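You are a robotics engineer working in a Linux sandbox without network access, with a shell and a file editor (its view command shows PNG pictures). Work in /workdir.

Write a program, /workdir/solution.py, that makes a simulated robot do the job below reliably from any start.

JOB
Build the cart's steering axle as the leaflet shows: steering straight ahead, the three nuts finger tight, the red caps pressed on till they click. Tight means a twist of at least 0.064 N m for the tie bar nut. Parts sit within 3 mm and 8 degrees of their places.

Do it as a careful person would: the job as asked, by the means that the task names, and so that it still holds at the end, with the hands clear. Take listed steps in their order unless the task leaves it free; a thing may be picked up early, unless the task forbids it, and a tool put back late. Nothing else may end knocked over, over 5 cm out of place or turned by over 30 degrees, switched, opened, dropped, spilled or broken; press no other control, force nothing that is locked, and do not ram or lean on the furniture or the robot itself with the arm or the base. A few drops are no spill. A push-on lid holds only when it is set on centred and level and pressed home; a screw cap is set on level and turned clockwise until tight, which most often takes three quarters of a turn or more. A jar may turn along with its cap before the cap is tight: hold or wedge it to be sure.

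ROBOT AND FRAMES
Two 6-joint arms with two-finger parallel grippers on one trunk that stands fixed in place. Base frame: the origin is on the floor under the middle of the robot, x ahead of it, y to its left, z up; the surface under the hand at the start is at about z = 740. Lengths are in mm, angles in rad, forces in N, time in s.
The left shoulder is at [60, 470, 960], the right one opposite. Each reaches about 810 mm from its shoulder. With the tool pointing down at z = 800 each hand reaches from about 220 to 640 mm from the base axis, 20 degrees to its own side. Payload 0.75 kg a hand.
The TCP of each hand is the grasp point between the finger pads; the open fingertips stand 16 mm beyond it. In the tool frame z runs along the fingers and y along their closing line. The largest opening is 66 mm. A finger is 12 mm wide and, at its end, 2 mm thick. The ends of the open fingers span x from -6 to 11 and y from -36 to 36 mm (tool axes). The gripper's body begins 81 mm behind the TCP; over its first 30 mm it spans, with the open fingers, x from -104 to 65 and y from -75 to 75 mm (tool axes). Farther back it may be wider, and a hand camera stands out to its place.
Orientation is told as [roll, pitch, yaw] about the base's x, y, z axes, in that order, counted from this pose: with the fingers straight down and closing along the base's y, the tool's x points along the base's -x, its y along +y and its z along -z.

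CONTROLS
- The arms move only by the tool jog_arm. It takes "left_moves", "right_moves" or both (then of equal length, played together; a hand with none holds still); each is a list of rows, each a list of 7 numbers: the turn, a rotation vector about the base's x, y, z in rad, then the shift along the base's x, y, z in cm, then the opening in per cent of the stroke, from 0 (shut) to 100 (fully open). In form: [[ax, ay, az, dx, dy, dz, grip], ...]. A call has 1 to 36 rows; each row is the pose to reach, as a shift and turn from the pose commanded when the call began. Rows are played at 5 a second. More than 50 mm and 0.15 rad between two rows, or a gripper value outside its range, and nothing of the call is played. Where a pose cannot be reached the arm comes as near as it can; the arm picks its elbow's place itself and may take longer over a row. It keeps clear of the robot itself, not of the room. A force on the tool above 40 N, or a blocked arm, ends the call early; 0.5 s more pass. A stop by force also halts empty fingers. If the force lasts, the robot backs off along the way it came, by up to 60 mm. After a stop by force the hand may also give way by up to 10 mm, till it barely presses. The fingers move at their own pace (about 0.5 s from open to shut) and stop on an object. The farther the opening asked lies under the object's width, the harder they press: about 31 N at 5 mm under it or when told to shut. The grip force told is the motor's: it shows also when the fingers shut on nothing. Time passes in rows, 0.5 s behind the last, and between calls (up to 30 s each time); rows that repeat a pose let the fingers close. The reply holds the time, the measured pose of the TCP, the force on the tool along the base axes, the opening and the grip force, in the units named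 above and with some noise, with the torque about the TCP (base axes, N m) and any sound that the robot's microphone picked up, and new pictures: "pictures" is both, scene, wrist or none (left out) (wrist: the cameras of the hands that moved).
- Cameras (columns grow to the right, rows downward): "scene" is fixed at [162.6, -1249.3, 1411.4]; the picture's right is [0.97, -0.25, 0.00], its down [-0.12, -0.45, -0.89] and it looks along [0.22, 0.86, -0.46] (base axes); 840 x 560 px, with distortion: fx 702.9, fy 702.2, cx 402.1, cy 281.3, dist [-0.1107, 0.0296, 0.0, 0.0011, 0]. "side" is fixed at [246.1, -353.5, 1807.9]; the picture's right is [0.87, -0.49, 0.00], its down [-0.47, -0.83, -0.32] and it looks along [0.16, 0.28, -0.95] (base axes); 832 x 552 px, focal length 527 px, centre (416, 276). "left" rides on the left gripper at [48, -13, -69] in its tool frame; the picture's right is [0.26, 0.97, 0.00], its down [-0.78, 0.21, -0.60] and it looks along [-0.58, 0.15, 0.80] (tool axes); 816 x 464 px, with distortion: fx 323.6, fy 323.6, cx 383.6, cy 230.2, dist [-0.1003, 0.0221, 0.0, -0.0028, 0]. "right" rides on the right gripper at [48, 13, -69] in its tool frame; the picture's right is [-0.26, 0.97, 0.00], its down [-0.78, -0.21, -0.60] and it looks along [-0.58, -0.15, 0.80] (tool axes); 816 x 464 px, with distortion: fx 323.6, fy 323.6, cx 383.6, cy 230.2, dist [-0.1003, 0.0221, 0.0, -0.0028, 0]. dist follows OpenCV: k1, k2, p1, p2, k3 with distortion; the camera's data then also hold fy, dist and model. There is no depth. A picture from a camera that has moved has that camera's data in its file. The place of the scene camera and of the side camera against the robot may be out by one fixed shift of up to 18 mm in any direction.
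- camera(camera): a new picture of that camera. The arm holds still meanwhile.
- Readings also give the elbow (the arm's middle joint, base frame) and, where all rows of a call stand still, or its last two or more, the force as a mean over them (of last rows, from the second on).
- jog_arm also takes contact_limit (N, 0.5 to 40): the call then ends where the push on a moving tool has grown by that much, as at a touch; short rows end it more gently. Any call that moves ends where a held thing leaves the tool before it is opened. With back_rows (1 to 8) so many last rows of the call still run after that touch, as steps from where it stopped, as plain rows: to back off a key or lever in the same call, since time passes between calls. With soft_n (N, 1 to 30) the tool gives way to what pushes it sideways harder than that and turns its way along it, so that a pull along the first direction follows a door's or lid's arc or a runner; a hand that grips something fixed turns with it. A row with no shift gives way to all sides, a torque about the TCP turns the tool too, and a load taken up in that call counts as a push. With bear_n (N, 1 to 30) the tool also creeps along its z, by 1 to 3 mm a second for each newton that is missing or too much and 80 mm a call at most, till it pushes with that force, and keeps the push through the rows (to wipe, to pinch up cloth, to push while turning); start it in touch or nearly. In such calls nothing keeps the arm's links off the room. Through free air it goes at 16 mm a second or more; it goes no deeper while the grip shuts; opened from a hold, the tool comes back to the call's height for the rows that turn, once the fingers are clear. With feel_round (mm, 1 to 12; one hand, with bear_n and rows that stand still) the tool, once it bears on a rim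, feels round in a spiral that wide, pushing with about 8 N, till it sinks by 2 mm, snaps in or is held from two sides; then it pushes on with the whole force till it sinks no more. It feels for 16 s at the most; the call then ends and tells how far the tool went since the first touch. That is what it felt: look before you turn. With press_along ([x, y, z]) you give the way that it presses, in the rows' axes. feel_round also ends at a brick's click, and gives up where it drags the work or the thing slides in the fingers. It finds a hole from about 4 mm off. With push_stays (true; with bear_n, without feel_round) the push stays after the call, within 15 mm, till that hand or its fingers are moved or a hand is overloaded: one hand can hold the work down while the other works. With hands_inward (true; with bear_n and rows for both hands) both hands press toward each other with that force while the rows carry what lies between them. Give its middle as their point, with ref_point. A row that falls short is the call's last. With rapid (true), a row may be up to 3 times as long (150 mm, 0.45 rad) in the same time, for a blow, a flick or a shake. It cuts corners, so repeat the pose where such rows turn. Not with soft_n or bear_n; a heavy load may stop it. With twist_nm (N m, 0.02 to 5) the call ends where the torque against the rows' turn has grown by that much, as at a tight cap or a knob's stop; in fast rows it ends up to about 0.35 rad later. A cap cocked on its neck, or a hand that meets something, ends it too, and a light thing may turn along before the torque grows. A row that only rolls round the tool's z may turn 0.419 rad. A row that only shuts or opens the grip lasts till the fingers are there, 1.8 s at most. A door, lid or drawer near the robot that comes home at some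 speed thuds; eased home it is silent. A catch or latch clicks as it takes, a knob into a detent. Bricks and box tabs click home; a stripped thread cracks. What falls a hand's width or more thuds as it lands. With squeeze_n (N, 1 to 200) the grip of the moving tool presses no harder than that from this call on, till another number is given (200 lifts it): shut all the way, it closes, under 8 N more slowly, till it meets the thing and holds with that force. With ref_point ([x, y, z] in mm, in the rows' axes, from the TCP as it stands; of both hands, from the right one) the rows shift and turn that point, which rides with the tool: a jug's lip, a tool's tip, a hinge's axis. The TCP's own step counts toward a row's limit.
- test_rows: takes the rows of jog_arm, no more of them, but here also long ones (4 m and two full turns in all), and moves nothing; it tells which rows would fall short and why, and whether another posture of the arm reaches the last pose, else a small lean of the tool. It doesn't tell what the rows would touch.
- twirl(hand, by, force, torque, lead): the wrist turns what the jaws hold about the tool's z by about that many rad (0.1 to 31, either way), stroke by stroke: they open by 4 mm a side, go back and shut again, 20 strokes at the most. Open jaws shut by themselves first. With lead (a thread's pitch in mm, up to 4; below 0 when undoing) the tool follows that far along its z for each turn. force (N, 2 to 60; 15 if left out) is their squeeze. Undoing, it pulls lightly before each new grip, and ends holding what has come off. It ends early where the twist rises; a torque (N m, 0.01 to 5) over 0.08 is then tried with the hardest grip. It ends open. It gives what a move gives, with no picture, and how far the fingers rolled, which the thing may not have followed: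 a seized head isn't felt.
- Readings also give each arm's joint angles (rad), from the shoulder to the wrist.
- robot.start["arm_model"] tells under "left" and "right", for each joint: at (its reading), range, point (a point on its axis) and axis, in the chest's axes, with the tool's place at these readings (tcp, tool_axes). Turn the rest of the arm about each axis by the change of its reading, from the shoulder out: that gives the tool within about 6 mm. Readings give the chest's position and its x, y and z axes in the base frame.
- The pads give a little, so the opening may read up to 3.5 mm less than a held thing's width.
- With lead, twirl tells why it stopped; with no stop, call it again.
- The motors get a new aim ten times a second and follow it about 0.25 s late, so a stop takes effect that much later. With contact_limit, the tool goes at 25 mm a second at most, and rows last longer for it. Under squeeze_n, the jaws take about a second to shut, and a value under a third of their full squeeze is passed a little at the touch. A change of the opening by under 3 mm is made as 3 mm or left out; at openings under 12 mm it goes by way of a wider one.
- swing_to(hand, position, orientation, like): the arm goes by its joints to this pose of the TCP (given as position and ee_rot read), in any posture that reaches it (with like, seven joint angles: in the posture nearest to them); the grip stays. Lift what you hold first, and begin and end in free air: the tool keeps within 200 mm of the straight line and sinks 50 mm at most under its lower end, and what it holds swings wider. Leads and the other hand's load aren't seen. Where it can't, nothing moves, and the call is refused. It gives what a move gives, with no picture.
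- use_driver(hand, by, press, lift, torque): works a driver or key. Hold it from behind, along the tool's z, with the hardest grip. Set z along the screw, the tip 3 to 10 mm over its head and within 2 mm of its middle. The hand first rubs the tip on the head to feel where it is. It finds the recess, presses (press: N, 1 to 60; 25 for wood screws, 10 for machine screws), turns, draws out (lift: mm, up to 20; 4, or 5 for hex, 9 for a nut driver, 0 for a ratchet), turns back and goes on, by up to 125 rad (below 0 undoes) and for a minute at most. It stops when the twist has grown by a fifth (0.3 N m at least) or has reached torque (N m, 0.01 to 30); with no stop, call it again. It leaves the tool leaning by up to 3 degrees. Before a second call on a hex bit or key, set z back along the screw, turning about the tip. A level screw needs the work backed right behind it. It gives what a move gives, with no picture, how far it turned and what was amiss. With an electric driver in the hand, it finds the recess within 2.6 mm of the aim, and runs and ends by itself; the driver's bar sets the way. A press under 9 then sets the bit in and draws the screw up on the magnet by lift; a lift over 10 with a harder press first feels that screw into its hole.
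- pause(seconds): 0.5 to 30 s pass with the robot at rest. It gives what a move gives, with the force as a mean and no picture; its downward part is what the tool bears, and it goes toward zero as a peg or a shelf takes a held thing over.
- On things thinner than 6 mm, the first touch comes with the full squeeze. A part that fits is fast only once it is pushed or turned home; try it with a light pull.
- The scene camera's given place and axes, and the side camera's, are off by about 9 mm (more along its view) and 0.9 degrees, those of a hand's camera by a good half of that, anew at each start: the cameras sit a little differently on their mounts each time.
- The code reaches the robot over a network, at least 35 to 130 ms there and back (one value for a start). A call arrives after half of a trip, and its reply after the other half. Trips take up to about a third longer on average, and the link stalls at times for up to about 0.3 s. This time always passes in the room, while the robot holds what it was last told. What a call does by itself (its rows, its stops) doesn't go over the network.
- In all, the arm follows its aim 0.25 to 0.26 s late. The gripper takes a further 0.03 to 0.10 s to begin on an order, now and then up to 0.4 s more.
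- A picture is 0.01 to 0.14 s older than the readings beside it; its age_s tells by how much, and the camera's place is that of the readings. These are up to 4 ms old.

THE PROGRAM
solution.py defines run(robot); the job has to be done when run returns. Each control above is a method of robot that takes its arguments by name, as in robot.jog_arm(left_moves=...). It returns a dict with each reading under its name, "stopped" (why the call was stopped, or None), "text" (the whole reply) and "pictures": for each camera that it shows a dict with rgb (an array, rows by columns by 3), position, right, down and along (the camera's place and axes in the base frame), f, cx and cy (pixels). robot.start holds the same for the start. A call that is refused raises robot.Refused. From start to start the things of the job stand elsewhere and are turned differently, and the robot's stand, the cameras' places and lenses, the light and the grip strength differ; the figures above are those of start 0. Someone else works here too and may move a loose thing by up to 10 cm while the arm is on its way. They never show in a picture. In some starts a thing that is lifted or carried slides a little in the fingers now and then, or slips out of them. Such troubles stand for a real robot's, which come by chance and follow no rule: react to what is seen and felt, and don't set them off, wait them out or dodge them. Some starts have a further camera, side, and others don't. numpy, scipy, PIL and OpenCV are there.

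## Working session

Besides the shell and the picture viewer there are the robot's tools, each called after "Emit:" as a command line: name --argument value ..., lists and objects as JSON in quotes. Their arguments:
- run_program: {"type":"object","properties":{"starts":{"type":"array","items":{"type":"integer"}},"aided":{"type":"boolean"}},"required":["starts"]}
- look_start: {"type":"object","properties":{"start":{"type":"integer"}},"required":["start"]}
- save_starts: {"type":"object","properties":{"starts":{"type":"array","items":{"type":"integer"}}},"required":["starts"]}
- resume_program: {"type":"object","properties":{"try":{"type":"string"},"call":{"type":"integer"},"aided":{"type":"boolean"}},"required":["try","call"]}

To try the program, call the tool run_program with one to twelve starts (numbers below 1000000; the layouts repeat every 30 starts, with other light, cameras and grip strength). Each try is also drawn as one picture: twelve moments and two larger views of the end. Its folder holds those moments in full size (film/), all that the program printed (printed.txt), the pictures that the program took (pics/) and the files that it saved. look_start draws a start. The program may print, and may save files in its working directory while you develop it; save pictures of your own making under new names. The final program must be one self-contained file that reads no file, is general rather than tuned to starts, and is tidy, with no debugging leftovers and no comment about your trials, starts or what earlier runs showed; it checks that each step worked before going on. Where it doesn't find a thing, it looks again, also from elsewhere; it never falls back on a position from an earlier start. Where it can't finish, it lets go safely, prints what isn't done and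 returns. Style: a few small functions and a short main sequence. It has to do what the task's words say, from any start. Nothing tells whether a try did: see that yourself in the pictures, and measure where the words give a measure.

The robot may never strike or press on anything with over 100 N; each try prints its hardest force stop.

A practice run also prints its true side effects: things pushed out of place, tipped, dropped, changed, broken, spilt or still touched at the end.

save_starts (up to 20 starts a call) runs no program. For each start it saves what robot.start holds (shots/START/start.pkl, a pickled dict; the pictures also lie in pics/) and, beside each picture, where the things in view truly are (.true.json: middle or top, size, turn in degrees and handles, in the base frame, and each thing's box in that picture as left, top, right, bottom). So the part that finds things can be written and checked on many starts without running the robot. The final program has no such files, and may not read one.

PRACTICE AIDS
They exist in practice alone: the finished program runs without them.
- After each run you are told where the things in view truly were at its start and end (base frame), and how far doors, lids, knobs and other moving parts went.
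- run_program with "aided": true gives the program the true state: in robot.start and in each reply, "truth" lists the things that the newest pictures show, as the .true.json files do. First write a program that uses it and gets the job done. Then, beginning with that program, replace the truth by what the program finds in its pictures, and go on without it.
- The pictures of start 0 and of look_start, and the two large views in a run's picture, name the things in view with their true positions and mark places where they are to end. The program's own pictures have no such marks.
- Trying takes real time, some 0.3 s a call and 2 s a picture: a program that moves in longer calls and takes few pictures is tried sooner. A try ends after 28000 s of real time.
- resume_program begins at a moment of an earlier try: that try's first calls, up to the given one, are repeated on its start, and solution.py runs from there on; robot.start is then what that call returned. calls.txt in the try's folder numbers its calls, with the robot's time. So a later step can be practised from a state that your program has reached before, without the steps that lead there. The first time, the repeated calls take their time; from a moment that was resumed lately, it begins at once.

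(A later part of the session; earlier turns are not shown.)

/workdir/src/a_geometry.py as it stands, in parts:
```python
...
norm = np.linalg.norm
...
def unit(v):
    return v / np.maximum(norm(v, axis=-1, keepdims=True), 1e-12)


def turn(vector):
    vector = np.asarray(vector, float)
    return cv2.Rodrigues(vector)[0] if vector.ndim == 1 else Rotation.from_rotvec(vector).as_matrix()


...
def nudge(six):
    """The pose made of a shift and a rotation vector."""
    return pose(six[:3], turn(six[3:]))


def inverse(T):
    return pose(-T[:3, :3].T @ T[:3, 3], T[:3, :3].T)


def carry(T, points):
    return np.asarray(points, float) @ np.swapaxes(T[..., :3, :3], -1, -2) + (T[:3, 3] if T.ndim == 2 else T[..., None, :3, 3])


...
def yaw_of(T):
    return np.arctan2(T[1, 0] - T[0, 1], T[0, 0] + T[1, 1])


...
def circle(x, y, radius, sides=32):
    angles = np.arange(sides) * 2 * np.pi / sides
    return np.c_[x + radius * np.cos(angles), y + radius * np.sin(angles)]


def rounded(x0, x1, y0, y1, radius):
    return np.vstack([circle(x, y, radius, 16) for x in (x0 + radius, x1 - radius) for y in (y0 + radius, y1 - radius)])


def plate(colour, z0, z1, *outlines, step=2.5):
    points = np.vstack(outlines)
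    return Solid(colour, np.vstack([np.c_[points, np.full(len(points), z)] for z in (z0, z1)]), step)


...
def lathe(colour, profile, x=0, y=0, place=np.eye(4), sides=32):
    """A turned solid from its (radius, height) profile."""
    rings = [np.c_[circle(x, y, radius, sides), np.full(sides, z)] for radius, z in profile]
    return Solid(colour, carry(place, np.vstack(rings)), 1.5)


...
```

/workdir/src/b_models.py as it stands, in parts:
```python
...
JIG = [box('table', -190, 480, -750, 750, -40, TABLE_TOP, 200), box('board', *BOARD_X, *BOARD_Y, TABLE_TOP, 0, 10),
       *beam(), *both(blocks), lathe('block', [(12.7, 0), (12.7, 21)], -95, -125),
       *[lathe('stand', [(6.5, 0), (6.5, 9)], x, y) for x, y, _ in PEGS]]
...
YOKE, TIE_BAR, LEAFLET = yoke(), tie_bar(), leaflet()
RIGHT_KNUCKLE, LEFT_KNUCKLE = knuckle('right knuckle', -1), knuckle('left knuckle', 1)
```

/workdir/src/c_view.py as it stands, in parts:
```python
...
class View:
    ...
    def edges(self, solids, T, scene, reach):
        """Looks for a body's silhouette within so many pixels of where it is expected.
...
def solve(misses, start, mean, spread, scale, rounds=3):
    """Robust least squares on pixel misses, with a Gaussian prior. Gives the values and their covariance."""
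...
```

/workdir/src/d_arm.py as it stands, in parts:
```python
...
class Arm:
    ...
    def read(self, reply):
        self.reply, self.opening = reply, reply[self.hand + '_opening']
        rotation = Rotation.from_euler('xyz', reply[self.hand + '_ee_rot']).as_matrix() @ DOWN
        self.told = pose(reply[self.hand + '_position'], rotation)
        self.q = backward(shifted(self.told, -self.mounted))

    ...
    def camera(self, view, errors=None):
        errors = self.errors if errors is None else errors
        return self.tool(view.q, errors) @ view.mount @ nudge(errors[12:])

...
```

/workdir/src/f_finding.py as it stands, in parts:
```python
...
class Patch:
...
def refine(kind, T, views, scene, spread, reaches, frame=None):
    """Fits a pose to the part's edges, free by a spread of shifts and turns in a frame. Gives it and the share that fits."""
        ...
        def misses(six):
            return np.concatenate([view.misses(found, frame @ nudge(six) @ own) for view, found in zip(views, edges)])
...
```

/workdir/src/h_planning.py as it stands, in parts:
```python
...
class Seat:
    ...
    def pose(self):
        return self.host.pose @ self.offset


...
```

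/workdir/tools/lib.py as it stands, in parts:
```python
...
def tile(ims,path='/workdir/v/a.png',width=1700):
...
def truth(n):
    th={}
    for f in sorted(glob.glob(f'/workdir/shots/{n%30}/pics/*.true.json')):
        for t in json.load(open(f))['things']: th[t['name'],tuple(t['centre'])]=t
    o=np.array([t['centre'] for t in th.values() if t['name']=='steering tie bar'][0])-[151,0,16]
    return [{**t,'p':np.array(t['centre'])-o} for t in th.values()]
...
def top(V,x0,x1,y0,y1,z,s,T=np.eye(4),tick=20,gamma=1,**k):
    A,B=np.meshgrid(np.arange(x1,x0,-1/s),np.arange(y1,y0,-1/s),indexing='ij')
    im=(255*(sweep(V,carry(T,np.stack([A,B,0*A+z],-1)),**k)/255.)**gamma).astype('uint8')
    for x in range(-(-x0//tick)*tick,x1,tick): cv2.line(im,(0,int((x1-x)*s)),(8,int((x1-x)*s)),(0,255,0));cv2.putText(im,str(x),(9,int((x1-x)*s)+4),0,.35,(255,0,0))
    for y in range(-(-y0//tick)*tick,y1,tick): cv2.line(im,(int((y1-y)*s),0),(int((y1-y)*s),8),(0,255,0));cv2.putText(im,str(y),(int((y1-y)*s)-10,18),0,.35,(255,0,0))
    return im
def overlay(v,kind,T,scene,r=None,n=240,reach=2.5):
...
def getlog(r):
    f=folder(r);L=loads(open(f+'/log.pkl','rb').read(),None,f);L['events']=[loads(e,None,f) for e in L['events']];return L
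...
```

View /workdir/v/a.png

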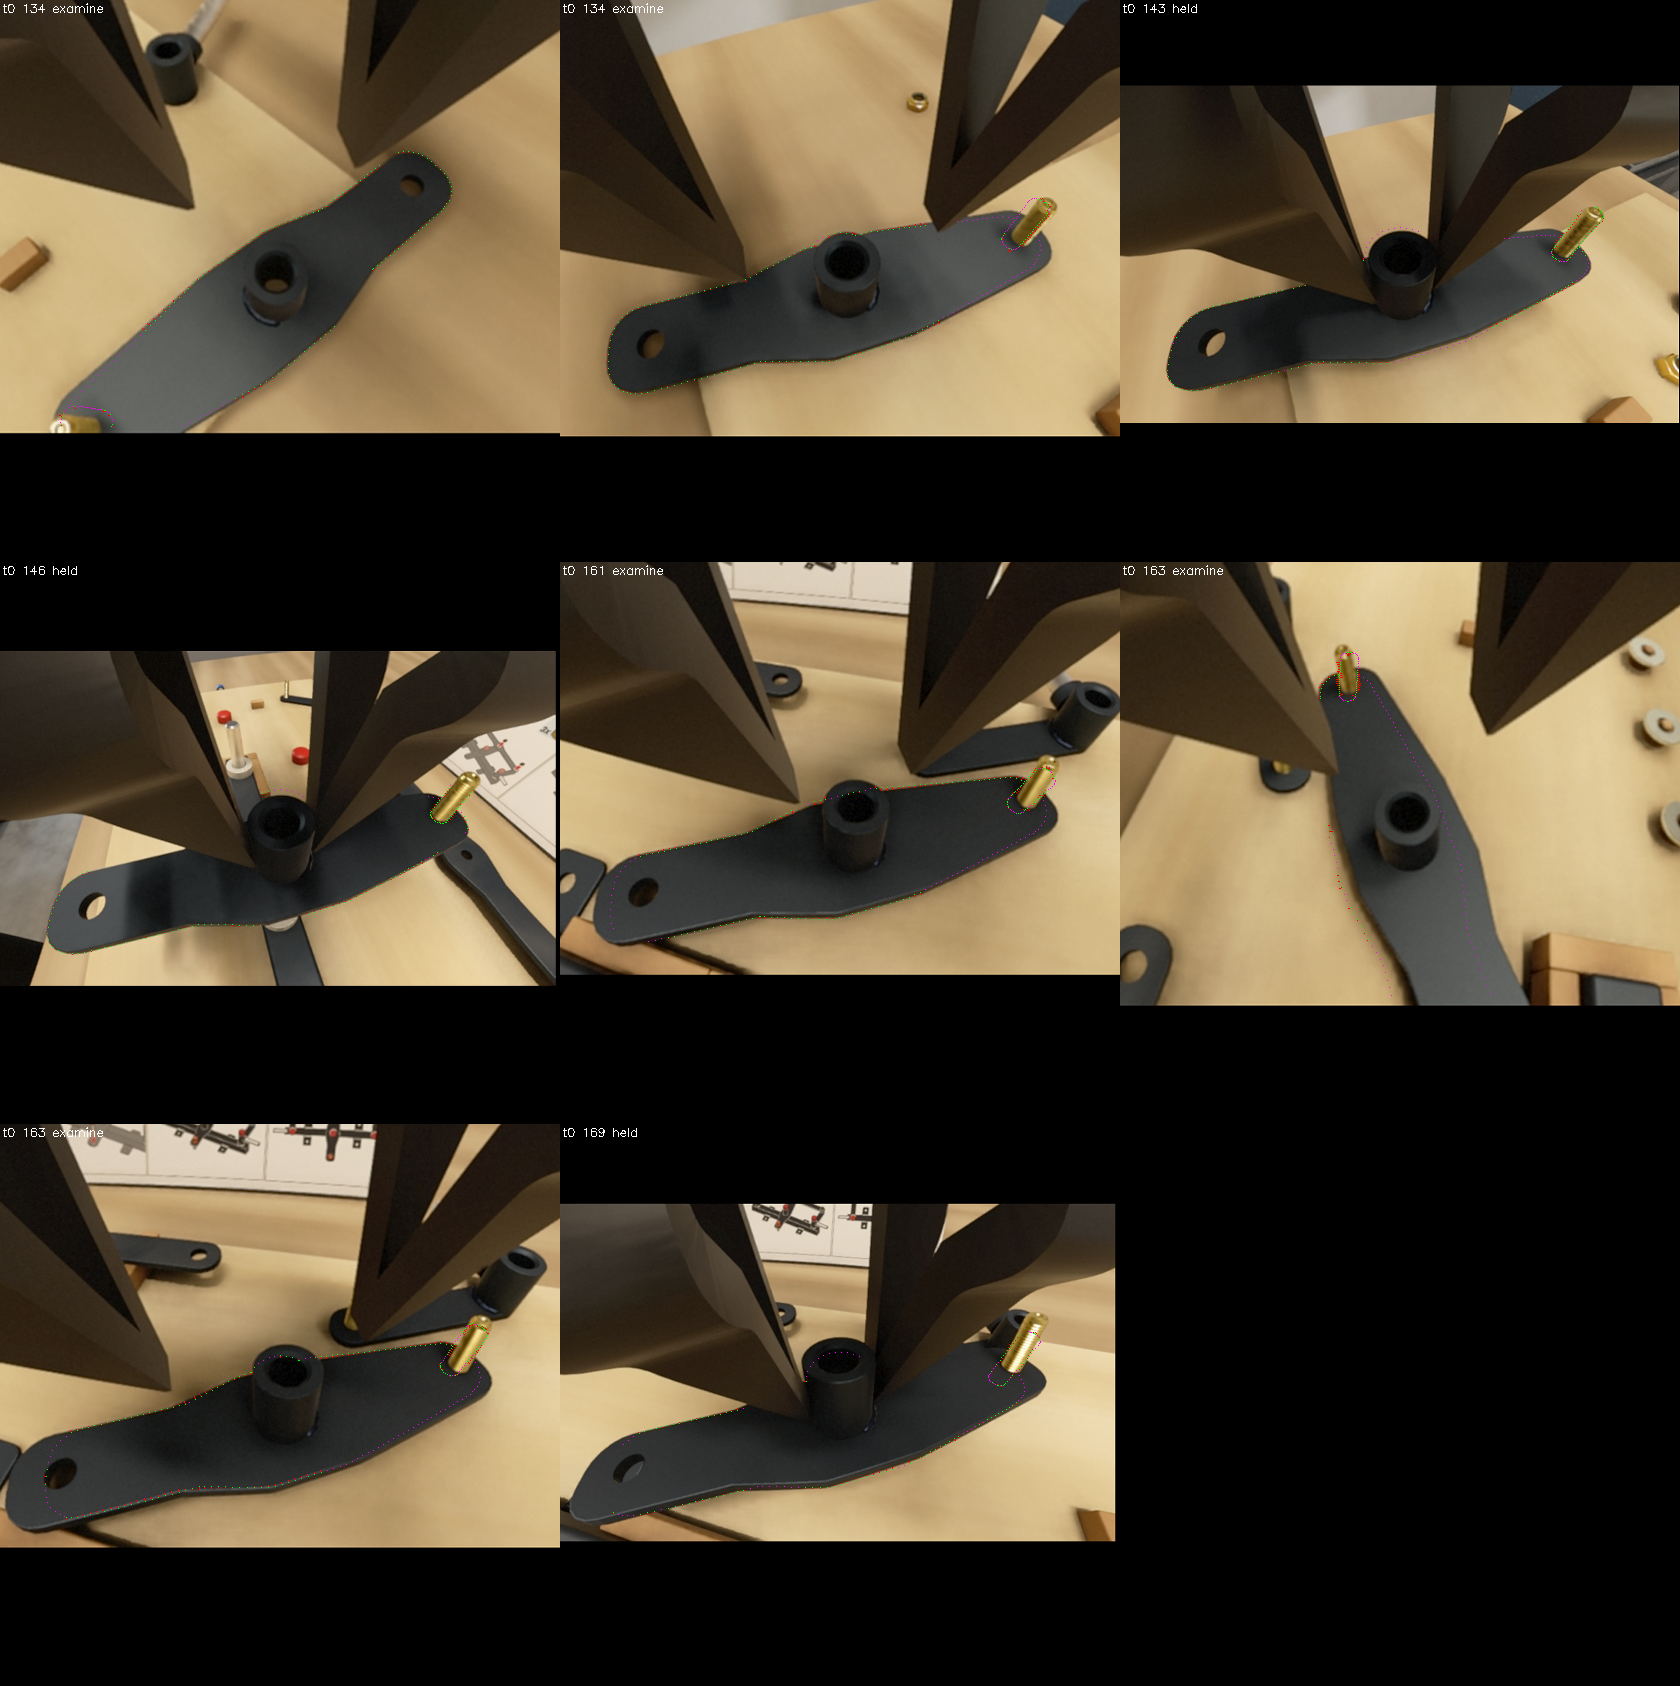

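```bash
cd /workdir && cat > /tmp/o.py <<'E'
exec(open('/workdir/tools/lib.py').read())
L=getlog('012_start0')
ims=[]
for e in L['events']:
    if e[1]=='examine' and e[2] is YOKE and e[0] in (134,220):
        for v in e[4]:
            im=top([v],-105,105,-35,35,4,7,e[3],tick=10,gamma=.6)
            for s in YOKE.solids[:2]:
                h=cv2.convexHull(np.c_[(35-s.corners[:,1])*7,(105-s.corners[:,0])*7].astype('i4'));cv2.polylines(im,[h],True,(0,255,0))
            ims.append(np.rot90(im).copy())
tile(ims[:3])
E
python3 /tmp/o.py
```

```text
(no output)
```

View /workdir/v/a.png

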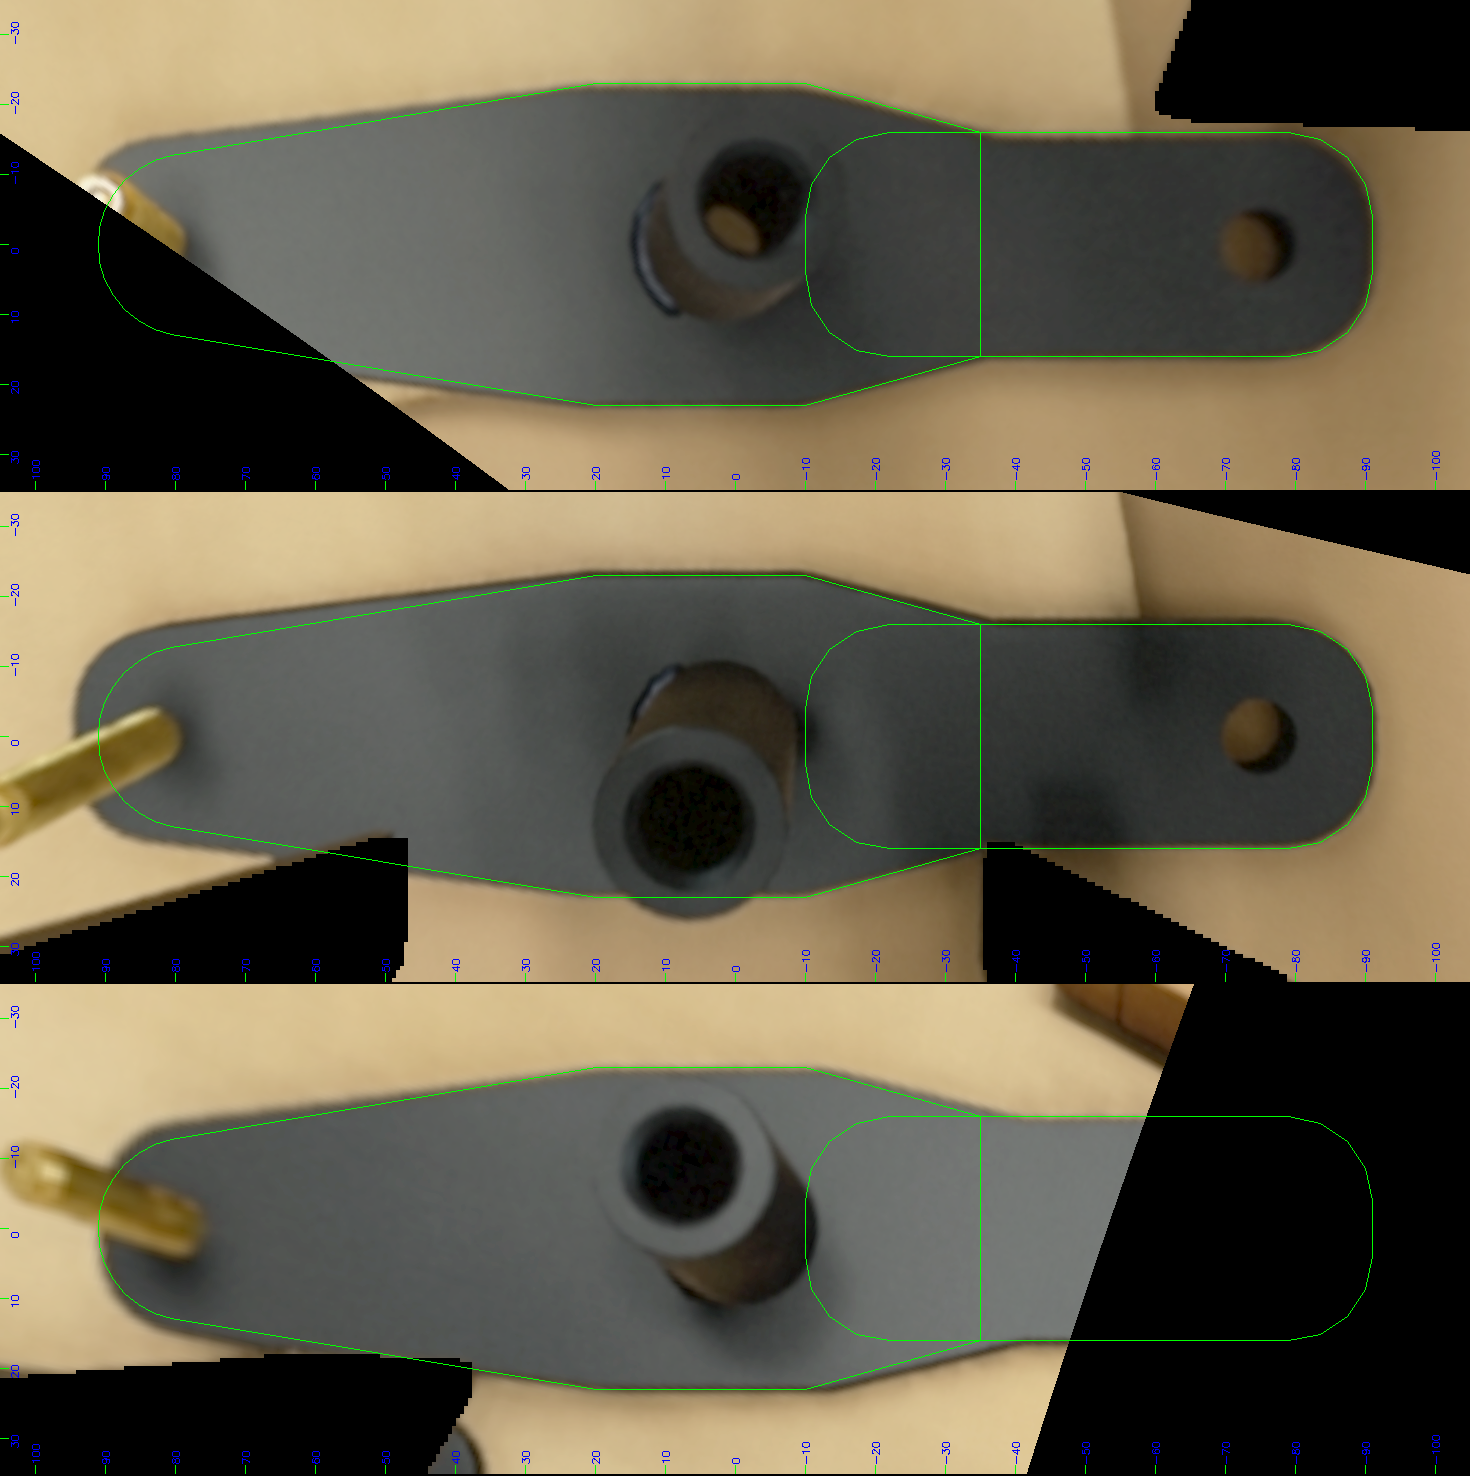

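```bash
cd /workdir && cat > /tmp/o.py <<'E'
exec(open('/workdir/tools/lib.py').read())
import collections
S=collections.defaultdict(collections.Counter)
for n in range(30):
    for t in truth(n): S[t['name']][tuple(t['size'])]+=1
for k,c in S.items(): print(k,c.most_common(4))
print(truth(0)[0])
E
python3 /tmp/o.py; cat /tmp/s1.py /tmp/p1.py; tail -5 runs/012_start0/calls.txt
```

```text
left steering knuckle [((77.0, 99.0, 32.0), 30)]
right steering knuckle [((77.0, 99.0, 32.0), 30)]
steering yoke [((46.0, 182.0, 32.0), 30)]
steering tie bar [((303.0, 34.0, 4.0), 30)]
thrust collar [((25.0, 24.0, 8.0), 90)]
link spacer [((16.0, 15.0, 10.0), 90)]
tie bar washer [((21.0, 21.0, 2.0), 90)]
drawbar pin [((20.0, 20.0, 44.0), 30)]
tie bar nut [((15.0, 13.0, 8.0), 30)]
kingpin cap [((22.0, 22.0, 14.0), 30)]
{'name': 'left steering knuckle', 'centre': [553.0, 240.0, 768.0], 'size': [77.0, 99.0, 32.0], 'yaw': 54.0, 'tilt': 0, 'foot_top_z': [752.0, 784.0], 'box': [384, 124, 428, 159], 'p': array([123., 290.,  16.])}
exec(open('/workdir/tools/lib.py').read())
ims=[];_loc=locate
def locate(kind,g,*a):
    T,s,m=_loc(kind,g,*a)
    if 0<s<.3: print('   no',kind.name,g.round(),round(s,2))
    SC[T.tobytes()]=s;return T,s,m
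SC={}
for run in sys.argv[2:]:
    V=surveyed('008_start'+run);B=Bench([]);B.views=V;t=time.time();B.find_leaflet();B.take_stock(V,B.missing());tr=truth(int(run));print(run,round(time.time()-t),[k.name for k in B.missing()])
    for p in B.parts:
        n=min(tr,key=lambda t:norm(t['p']-p.middle))
        if not(norm(p.middle-n['p']-(2,0,0))<2.5 and abs(np.degrees(p.tilt)-n['tilt'])<5 and SC[p.pose.tobytes()]>.55): print(' ',p.kind.name,(p.pose[:3,3] if p.kind is LEAFLET else p.middle).round(1),round(np.degrees(p.tilt)),round(SC.get(p.pose.tobytes(),0),2),'|',*((n['name'][-8:],(p.middle-n['p']).round(),n['tilt']) if norm(n['p']-p.middle)<20 else ()),round(np.degrees(yaw_of(p.pose))))
        if p.kind is not LEAFLET:
            for v in best_views(V,p.middle,B.scene(p),1): ims.append(overlay(v,p.kind,p.pose,B.scene(p),n=130 if p.kind.turns>1 else 260))
    open(f'/workdir/v/bench{run}.pkl','wb').write(dumps(B.parts))
tile(sorted(ims,key=len),'/workdir/v/'+sys.argv[1]+'.png')
exec(open('/workdir/tools/lib.py').read())
for run in sys.argv[1:]:
    B=getstate('008_start'+run);B.parts=loads(open(f'/workdir/v/bench{run}.pkl','rb').read())
    for p in B.parts: p.pose=squared(p.kind,p.pose)
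    B.parts=[p for p in B.parts if abs(p.middle[1])<600]
    if run=='0':
        B.views=surveyed('008_start0');B.take_stock(B.views);os.makedirs('/workdir/v/s0',exist_ok=True);open('/workdir/v/s0/state_0034.pkl','wb').write(dumps(B))
    for kind,ys,z,x in((COLLAR,PINS,24.5,0),(YOKE,[0],32.5,0),(LEFT_KNUCKLE,[140],32.5,0),(RIGHT_KNUCKLE,[-140],32.5,0),(CAP,PINS,64.5,0),(SPACER,PINS,36.5,78),(TIE_BAR,[0],46.5,78),(NUT,PINS,60,78)):
        for p,y in zip(B.of(kind),ys):
            t=time.time();P=plan_carry(B,p,Seat(B.beam,(x,y,z),max(74.5-z,3)));G=P.goal@inverse(p.pose)@P.tool
            print(run,kind.name,p.middle.round(),round(np.degrees(p.tilt)),y,'|',round(P.cost,1),P.arm.hand,P.final,P.goal[:3,3].round(),[round(np.degrees(angle_between(T[:3,2],s*Z))) for T,s in((P.tool,-1),(G,-1),(P.goal,1))],round(time.time()-t,1))
494 846.9 s jog_arm
495 848.1 s jog_arm
496 849.7 s jog_arm
497 851.3 s jog_arm
498 853.3 s jog_arm
```

```bash
cd /workdir && cat > tools/shape.py <<'E'
"""Parametric shape fit on logged views. import via exec; fit_shape(build, params, events)"""
exec(open('/workdir/tools/lib.py').read())
class K:
    def __init__(s,solids,k): s.solids=solids;s.middle=k.middle;s.radius=k.radius
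def shots(runs,pred):
    out=[]
    for r in runs:
        for e in getlog(r)['events']:
            if e[1] in('examine','held') and pred(e):
                _,tag,kind,T,views,parts,i=e;sc=[(JIG,np.eye(4))]+[(p.kind.solids,p.pose) for j,p in enumerate(parts) if j!=i]
                out+=[[kind,T,v,sc,e[0]] for v in views]
    return out
def fit_shape(build,p,S,spread,rounds=((14,8,5),(5,3),(3,2.5),(2.5,2),(2,2)),free=(4,4,3,.03,.03,.1)):
    names=list(p);x=np.array([p[n] for n in names],float);x0=x.copy()
    for reaches in rounds:
        H=np.diag(np.array(spread)**-2.);g=H@(x-x0);sh=[]
        for s in S:
            kind,T,v,sc,_=s;sol=build(kind,**dict(zip(names,x)));T,share=refine(K(sol,kind),T,[v],sc,list(free),reaches);s[1]=T;sh.append(share)
            if share<.25: continue
            E=v.edges(sol,T,sc+[(sol,T)],reaches[-1]);m=v.misses(E,T);own,nn,pl,f=E
            Jp=np.array([(v.misses(E,T@pose(kind.middle)@nudge(d)@pose(-kind.middle))-m)/1e-3 for d in np.eye(6)*1e-3]).T
            eye=carry(inverse(T),v.eye);Js=[]
            def level(so):
                return np.min([(own[f]@q.planes[:,:3].T+q.planes[:,3]).max(1) for q in so],0)
            ray=unit(own[f]-eye);N=unit(np.c_[nn,-(nn*pl).sum(1)][f]@(T[:3,:3].T@v.camera[:3,:3]).T)
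            def reach_of(so):
                out=[]
                for o,n_,r_ in zip(own[f],N,ray):
                    out.append(0)
                return out
            base=support(sol,own[f],N)
            for d in np.eye(len(x))*.2:
                Js.append((support(build(kind,**dict(zip(names,x+d))),own[f],N,base[1])[0]-base[0])/.2*v.focal[0]/norm(own[f]-eye,axis=1))
            Js=np.array(Js).T;w=1/(1+(m/.8)**2)**2*.3
            A=Jp.T@(Jp*w[:,None])+np.diag(np.array(free)**-2.);Bm=Js.T@(Jp*w[:,None])
            H+=Js.T@(Js*w[:,None])-Bm@np.linalg.solve(A,Bm.T);g+=Js.T@(w*m)-Bm@np.linalg.solve(A,Jp.T@(w*m))
        x=x-np.linalg.solve(H,g);print(dict(zip(names,x.round(2).tolist())),'share',np.median(sh).round(2),np.mean(sh).round(2),flush=True)
    print('sd',np.sqrt(np.diag(np.linalg.inv(H))).round(2));return dict(zip(names,x))
def support(sol,pts,N,which=None):
    """how far the solid that holds each point reaches along the silhouette normal"""
    if which is None: which=np.argmin([abs((pts@q.planes[:,:3].T+q.planes[:,3]).max(1)) for q in sol],0)
    out=np.zeros(len(pts))
    for i,q in enumerate(sol):
        k=which==i
        if k.any():
            d=np.einsum('pcj,pj->pc',q.corners[None]-pts[k][:,None],N[k]);w=np.exp(d/.15-(d/.15).max(1,keepdims=True))
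            dist=norm(q.corners[None]-pts[k][:,None],axis=2);w=w/(dist+.5);out[k]=(w*d).sum(1)/w.sum(1)
    return out,which
E
cat > /tmp/f1.py <<'E'
exec(open('/workdir/tools/shape.py').read())
import functools
@functools.cache
def yk(far,fw,fr,nr,nw,x1,x2,x3,lever,top,sr,hr,htop,th):
    waist=[(x,s*y) for x,y in((x1,nw),(x2,23),(x3,23)) for s in(-1,1)]
    return [plate('black',0,th,rounded(far-182,-10,-nw,nw,nr)),plate('black',0,th,waist,rounded(50,far,-fw,fw,fr)[32:]),
      lathe('black',[(hr,0),(hr,htop)]),lathe('brass',[(sr,4),(sr,top-1),(sr-1,top)],lever)]
S=shots(['012_start0'],lambda e:e[2] is YOKE);print(len(S))
p=fit_shape(lambda k,**p:yk(**p),dict(far=91,fw=15,fr=11,nr=12,nw=16,x1=-38,x2=-12,x3=20,lever=80,top=31,sr=4,hr=10.8,htop=32,th=4),S,[2,2,2,2,1,4,4,4,2,2,.5,.5,.3,.2])
ims=[overlay(v,K(yk(**p),k),T,sc,r=105,n=560) for k,T,v,sc,n in S[:24:4]];tile(ims)
E
time python3 /tmp/f1.py
```

```text
41
{'far': 90.92, 'fw': 15.15, 'fr': 11.18, 'nr': 10.89, 'nw': 16.09, 'x1': -38.29, 'x2': -11.56, 'x3': 19.26, 'lever': 79.94, 'top': 30.64, 'sr': 4.07, 'hr': 10.76, 'htop': 31.91, 'th': 3.79} share 0.62 0.63
{'far': 91.65, 'fw': 15.22, 'fr': 11.44, 'nr': 9.06, 'nw': 16.08, 'x1': -39.17, 'x2': -11.33, 'x3': 19.76, 'lever': 80.42, 'top': 30.61, 'sr': 4.17, 'hr': 10.78, 'htop': 31.94, 'th': 3.85} share 0.66 0.67
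{'far': 91.9, 'fw': 15.26, 'fr': 11.76, 'nr': 8.37, 'nw': 16.08, 'x1': -39.46, 'x2': -11.38, 'x3': 20.06, 'lever': 80.59, 'top': 30.68, 'sr': 4.22, 'hr': 10.79, 'htop': 31.92, 'th': 3.96} share 0.72 0.72
{'far': 91.86, 'fw': 15.29, 'fr': 11.85, 'nr': 8.17, 'nw': 16.08, 'x1': -39.61, 'x2': -11.52, 'x3': 20.12, 'lever': 80.6, 'top': 30.71, 'sr': 4.26, 'hr': 10.76, 'htop': 31.93, 'th': 4.02} share 0.73 0.73
{'far': 91.75, 'fw': 15.3, 'fr': 11.87, 'nr': 8.1, 'nw': 16.06, 'x1': -39.81, 'x2': -11.7, 'x3': 20.04, 'lever': 80.53, 'top': 30.69, 'sr': 4.29, 'hr': 10.72, 'htop': 31.89, 'th': 4.07} share 0.72 0.73
sd [0.47 0.07 0.43 0.6  0.05 0.4  0.37 0.5  0.37 0.2  0.04 0.17 0.25 0.14]
real	0m9.155s
user	0m9.242s
sys	0m0.240s
```

View /workdir/v/a.png

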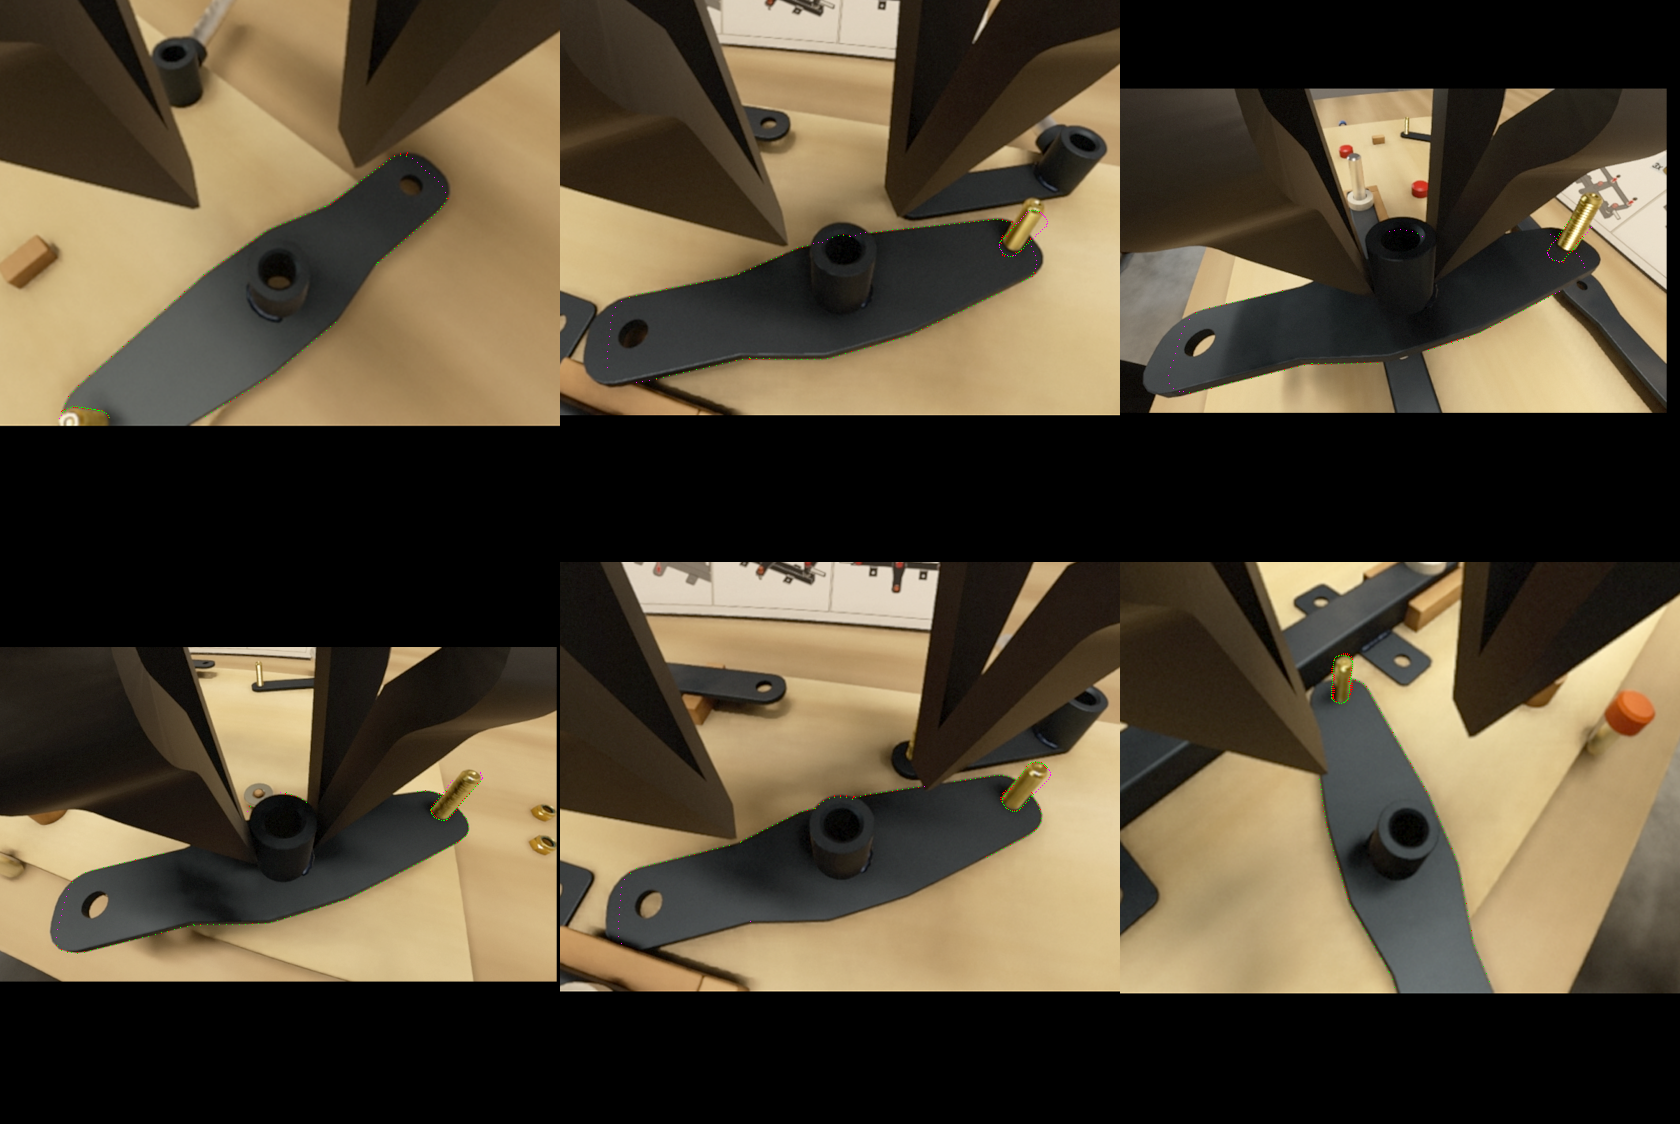

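```bash
cd /workdir && cat > /tmp/f1.py <<'E'
exec(open('/workdir/tools/shape.py').read())
import functools
@functools.cache
def yk(far,near,fw,fr,nr,nw,x1,x2,x3,w,lever,top,sr,hr,htop,th):
    waist=[(x,s*y) for x,y in((x1,nw),(x2,w),(x3,w)) for s in(-1,1)]
    return [plate('black',0,th,rounded(near,-10,-nw,nw,nr)),plate('black',0,th,waist,rounded(50,far,-fw,fw,fr)[32:]),
      lathe('black',[(hr,0),(hr,htop)]),lathe('brass',[(sr,4),(sr,top-1),(sr-1,top)],lever)]
S=shots(['012_start0'],lambda e:e[2] is YOKE and e[1]=='examine');print(len(S))
for s in S: s[1]=pose(s[1][:3,3]*(1,1,0),turn(Z*yaw_of(s[1])))
p=fit_shape(lambda k,**p:yk(**p),dict(far=91,near=-93,fw=15,fr=11,nr=12,nw=16,x1=-40,x2=-12,x3=20,w=23,lever=80,top=31,sr=4,hr=10.8,htop=32,th=4),S,[2,2,2,2,2,1,4,4,4,1,2,2,.5,.5,.3,.2],free=(5,5,.4,.003,.003,.1),rounds=((25,14,8,5),(8,5,3),(5,3,2.5),(2.5,2),(2,2)))
ims=[overlay(v,K(yk(**p),k),T,sc,r=105,n=560) for k,T,v,sc,n in S[:18:3]];tile(ims)
E
time python3 /tmp/f1.py
```

```text
25
{'far': 91.73, 'near': -93.49, 'fw': 15.26, 'fr': 11.45, 'nr': 12.08, 'nw': 15.97, 'x1': -39.91, 'x2': -12.21, 'x3': 19.71, 'w': 22.94, 'lever': 80.1, 'top': 31.21, 'sr': 4.01, 'hr': 10.66, 'htop': 31.93, 'th': 3.99} share 0.68 0.67
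{'far': 92.05, 'near': -93.95, 'fw': 15.32, 'fr': 11.9, 'nr': 12.36, 'nw': 15.94, 'x1': -40.09, 'x2': -11.91, 'x3': 20.03, 'w': 22.93, 'lever': 80.18, 'top': 31.32, 'sr': 4.04, 'hr': 10.56, 'htop': 31.91, 'th': 3.95} share 0.78 0.74
{'far': 92.11, 'near': -94.27, 'fw': 15.33, 'fr': 11.96, 'nr': 12.8, 'nw': 15.95, 'x1': -39.99, 'x2': -11.81, 'x3': 20.19, 'w': 22.93, 'lever': 80.21, 'top': 31.31, 'sr': 4.06, 'hr': 10.52, 'htop': 31.9, 'th': 3.93} share 0.79 0.76
{'far': 92.11, 'near': -94.29, 'fw': 15.34, 'fr': 11.96, 'nr': 12.75, 'nw': 15.96, 'x1': -40.02, 'x2': -11.83, 'x3': 20.15, 'w': 22.94, 'lever': 80.23, 'top': 31.3, 'sr': 4.08, 'hr': 10.52, 'htop': 31.9, 'th': 3.93} share 0.8 0.76
{'far': 92.1, 'near': -94.32, 'fw': 15.34, 'fr': 11.96, 'nr': 12.77, 'nw': 15.96, 'x1': -40.02, 'x2': -11.88, 'x3': 20.22, 'w': 22.93, 'lever': 80.24, 'top': 31.28, 'sr': 4.09, 'hr': 10.52, 'htop': 31.9, 'th': 3.94} share 0.8 0.76
sd [0.32 0.33 0.09 0.5  0.4  0.06 0.49 0.47 0.66 0.06 0.25 0.21 0.06 0.17 0.28 0.15]
real	0m8.492s
user	0m8.625s
sys	0m0.201s
```

View /workdir/v/a.png

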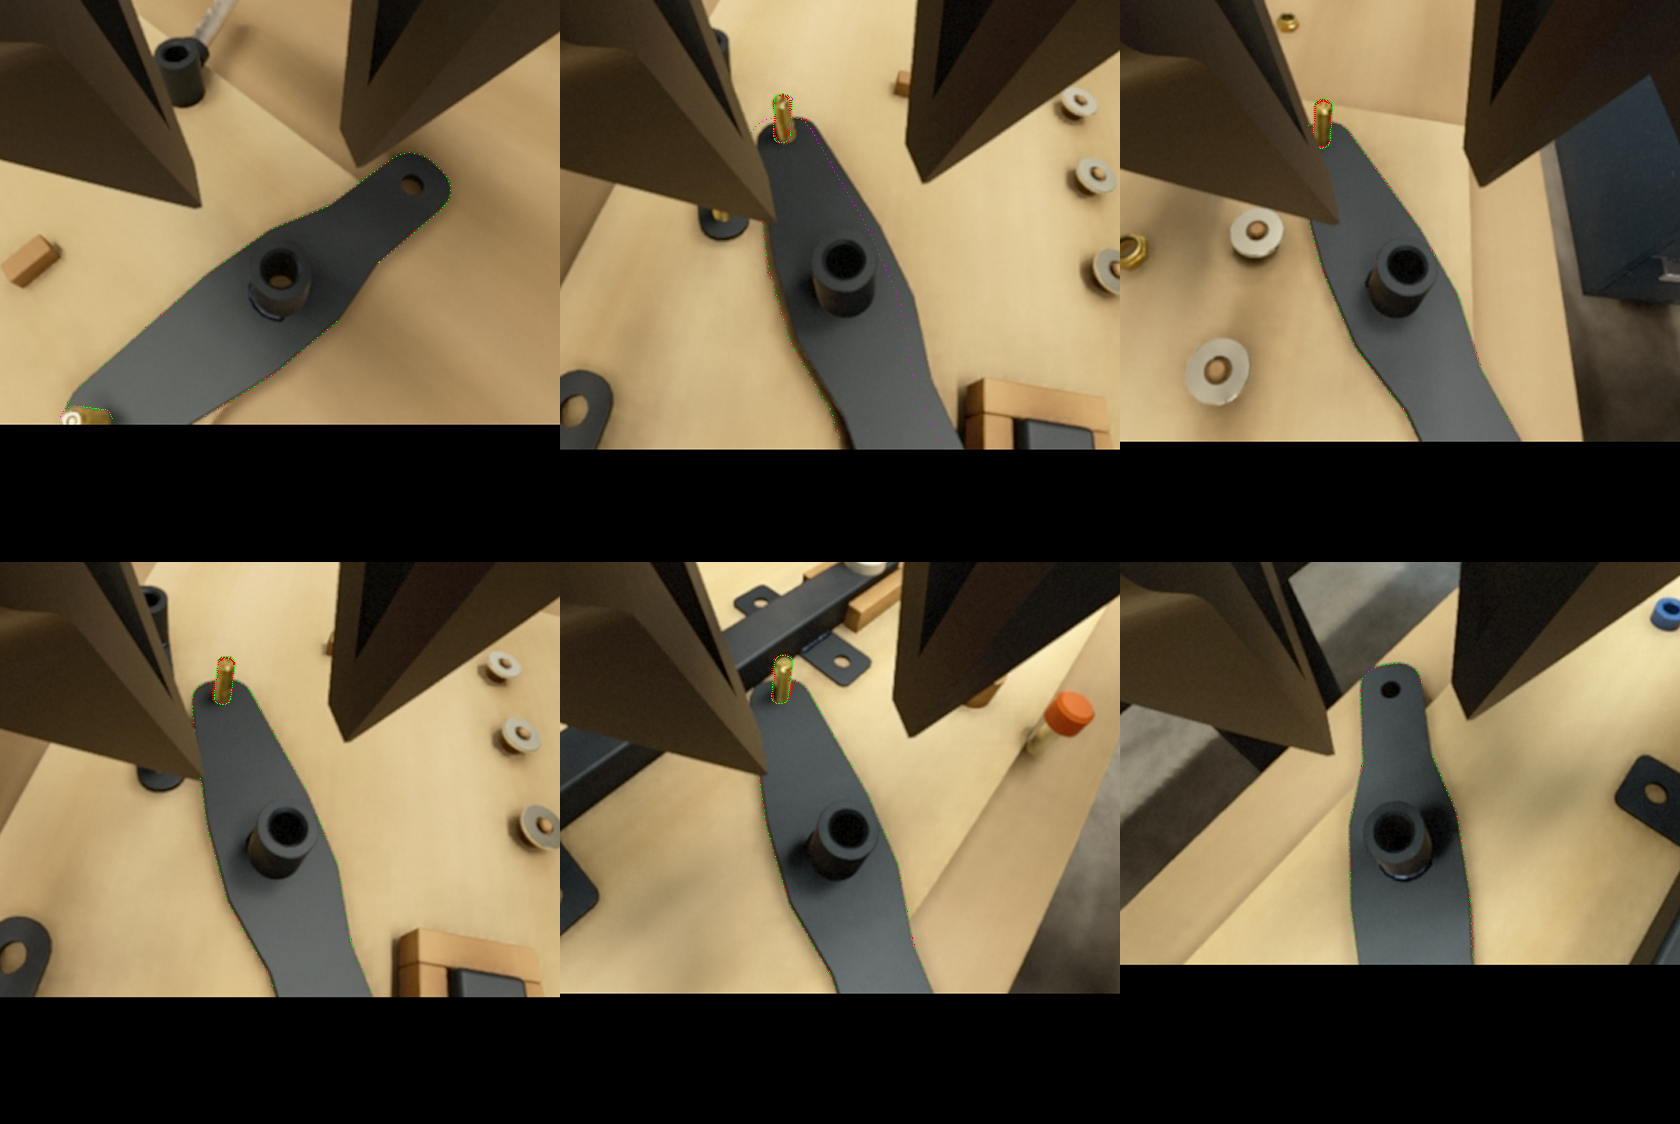

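```bash
cd /workdir && cat > /tmp/f2.py <<'E'
exec(open('/workdir/tools/shape.py').read())
import functools
@functools.cache
def kn(side,r0,r1,lever,top,sr,hr,htop,th,zs,br,bl,ar,al):
    outward=pose(Z*zs,turn(-X*side*np.pi/2))
    return [plate('black',0,th,circle(0,0,r0),circle(lever,0,r1)),lathe('black',[(hr,0),(hr,htop)]),lathe('brass',[(sr,4),(sr,top-1),(sr-1,top)],lever),
      lathe('black',[(br,5),(br,bl)],place=outward),lathe('white',[(ar,bl),(ar,al)],place=outward)]
S=shots(['012_start0'],lambda e:'knuckle' in e[2].name and e[1]=='examine');print(len(S))
for s in S: s[1]=pose(s[1][:3,3]*(1,1,0),turn(Z*yaw_of(s[1])))
b=lambda k,**p:kn(1 if k is LEFT_KNUCKLE else -1,**p)
p=fit_shape(b,dict(r0=11,r1=11,lever=80,top=31.3,sr=4,hr=10.5,htop=32,th=4,zs=16.5,br=9.5,bl=16,ar=6,al=66),S,[1,1,1,1,.3,.5,.3,.2,2,1,2,.5,2],free=(5,5,.4,.003,.003,.1),rounds=((14,8,5),(8,5,3),(5,3,2.5),(2.5,2),(2,2)))
ims=[overlay(v,K(b(k,**p),k),T,sc,r=75,n=560) for k,T,v,sc,n in S[:6]];tile(ims)
E
time python3 /tmp/f2.py
```

```text
7
{'r0': 10.92, 'r1': 10.97, 'lever': 80.04, 'top': 31.35, 'sr': 4.02, 'hr': 10.62, 'htop': 31.85, 'th': 3.99, 'zs': 16.55, 'br': 9.37, 'bl': 16.21, 'ar': 5.9, 'al': 66.0} share 0.6 0.58
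{'r0': 10.88, 'r1': 10.97, 'lever': 79.94, 'top': 31.28, 'sr': 4.06, 'hr': 10.67, 'htop': 31.88, 'th': 4.0, 'zs': 16.72, 'br': 9.24, 'bl': 16.41, 'ar': 5.86, 'al': 65.99} share 0.67 0.63
{'r0': 10.87, 'r1': 10.98, 'lever': 79.91, 'top': 31.17, 'sr': 4.11, 'hr': 10.7, 'htop': 31.89, 'th': 4.0, 'zs': 16.76, 'br': 9.15, 'bl': 16.54, 'ar': 5.86, 'al': 66.0} share 0.66 0.64
{'r0': 10.86, 'r1': 10.98, 'lever': 79.9, 'top': 31.16, 'sr': 4.15, 'hr': 10.72, 'htop': 31.9, 'th': 4.0, 'zs': 16.82, 'br': 9.1, 'bl': 16.61, 'ar': 5.86, 'al': 66.0} share 0.66 0.64
{'r0': 10.85, 'r1': 10.99, 'lever': 79.91, 'top': 31.14, 'sr': 4.18, 'hr': 10.72, 'htop': 31.9, 'th': 4.0, 'zs': 16.87, 'br': 9.06, 'bl': 16.67, 'ar': 5.85, 'al': 65.98} share 0.66 0.65
sd [0.11 0.12 0.23 0.77 0.09 0.11 0.24 0.19 0.35 0.25 0.26 0.08 0.33]
real	0m8.544s
user	0m8.702s
sys	0m0.168s
```

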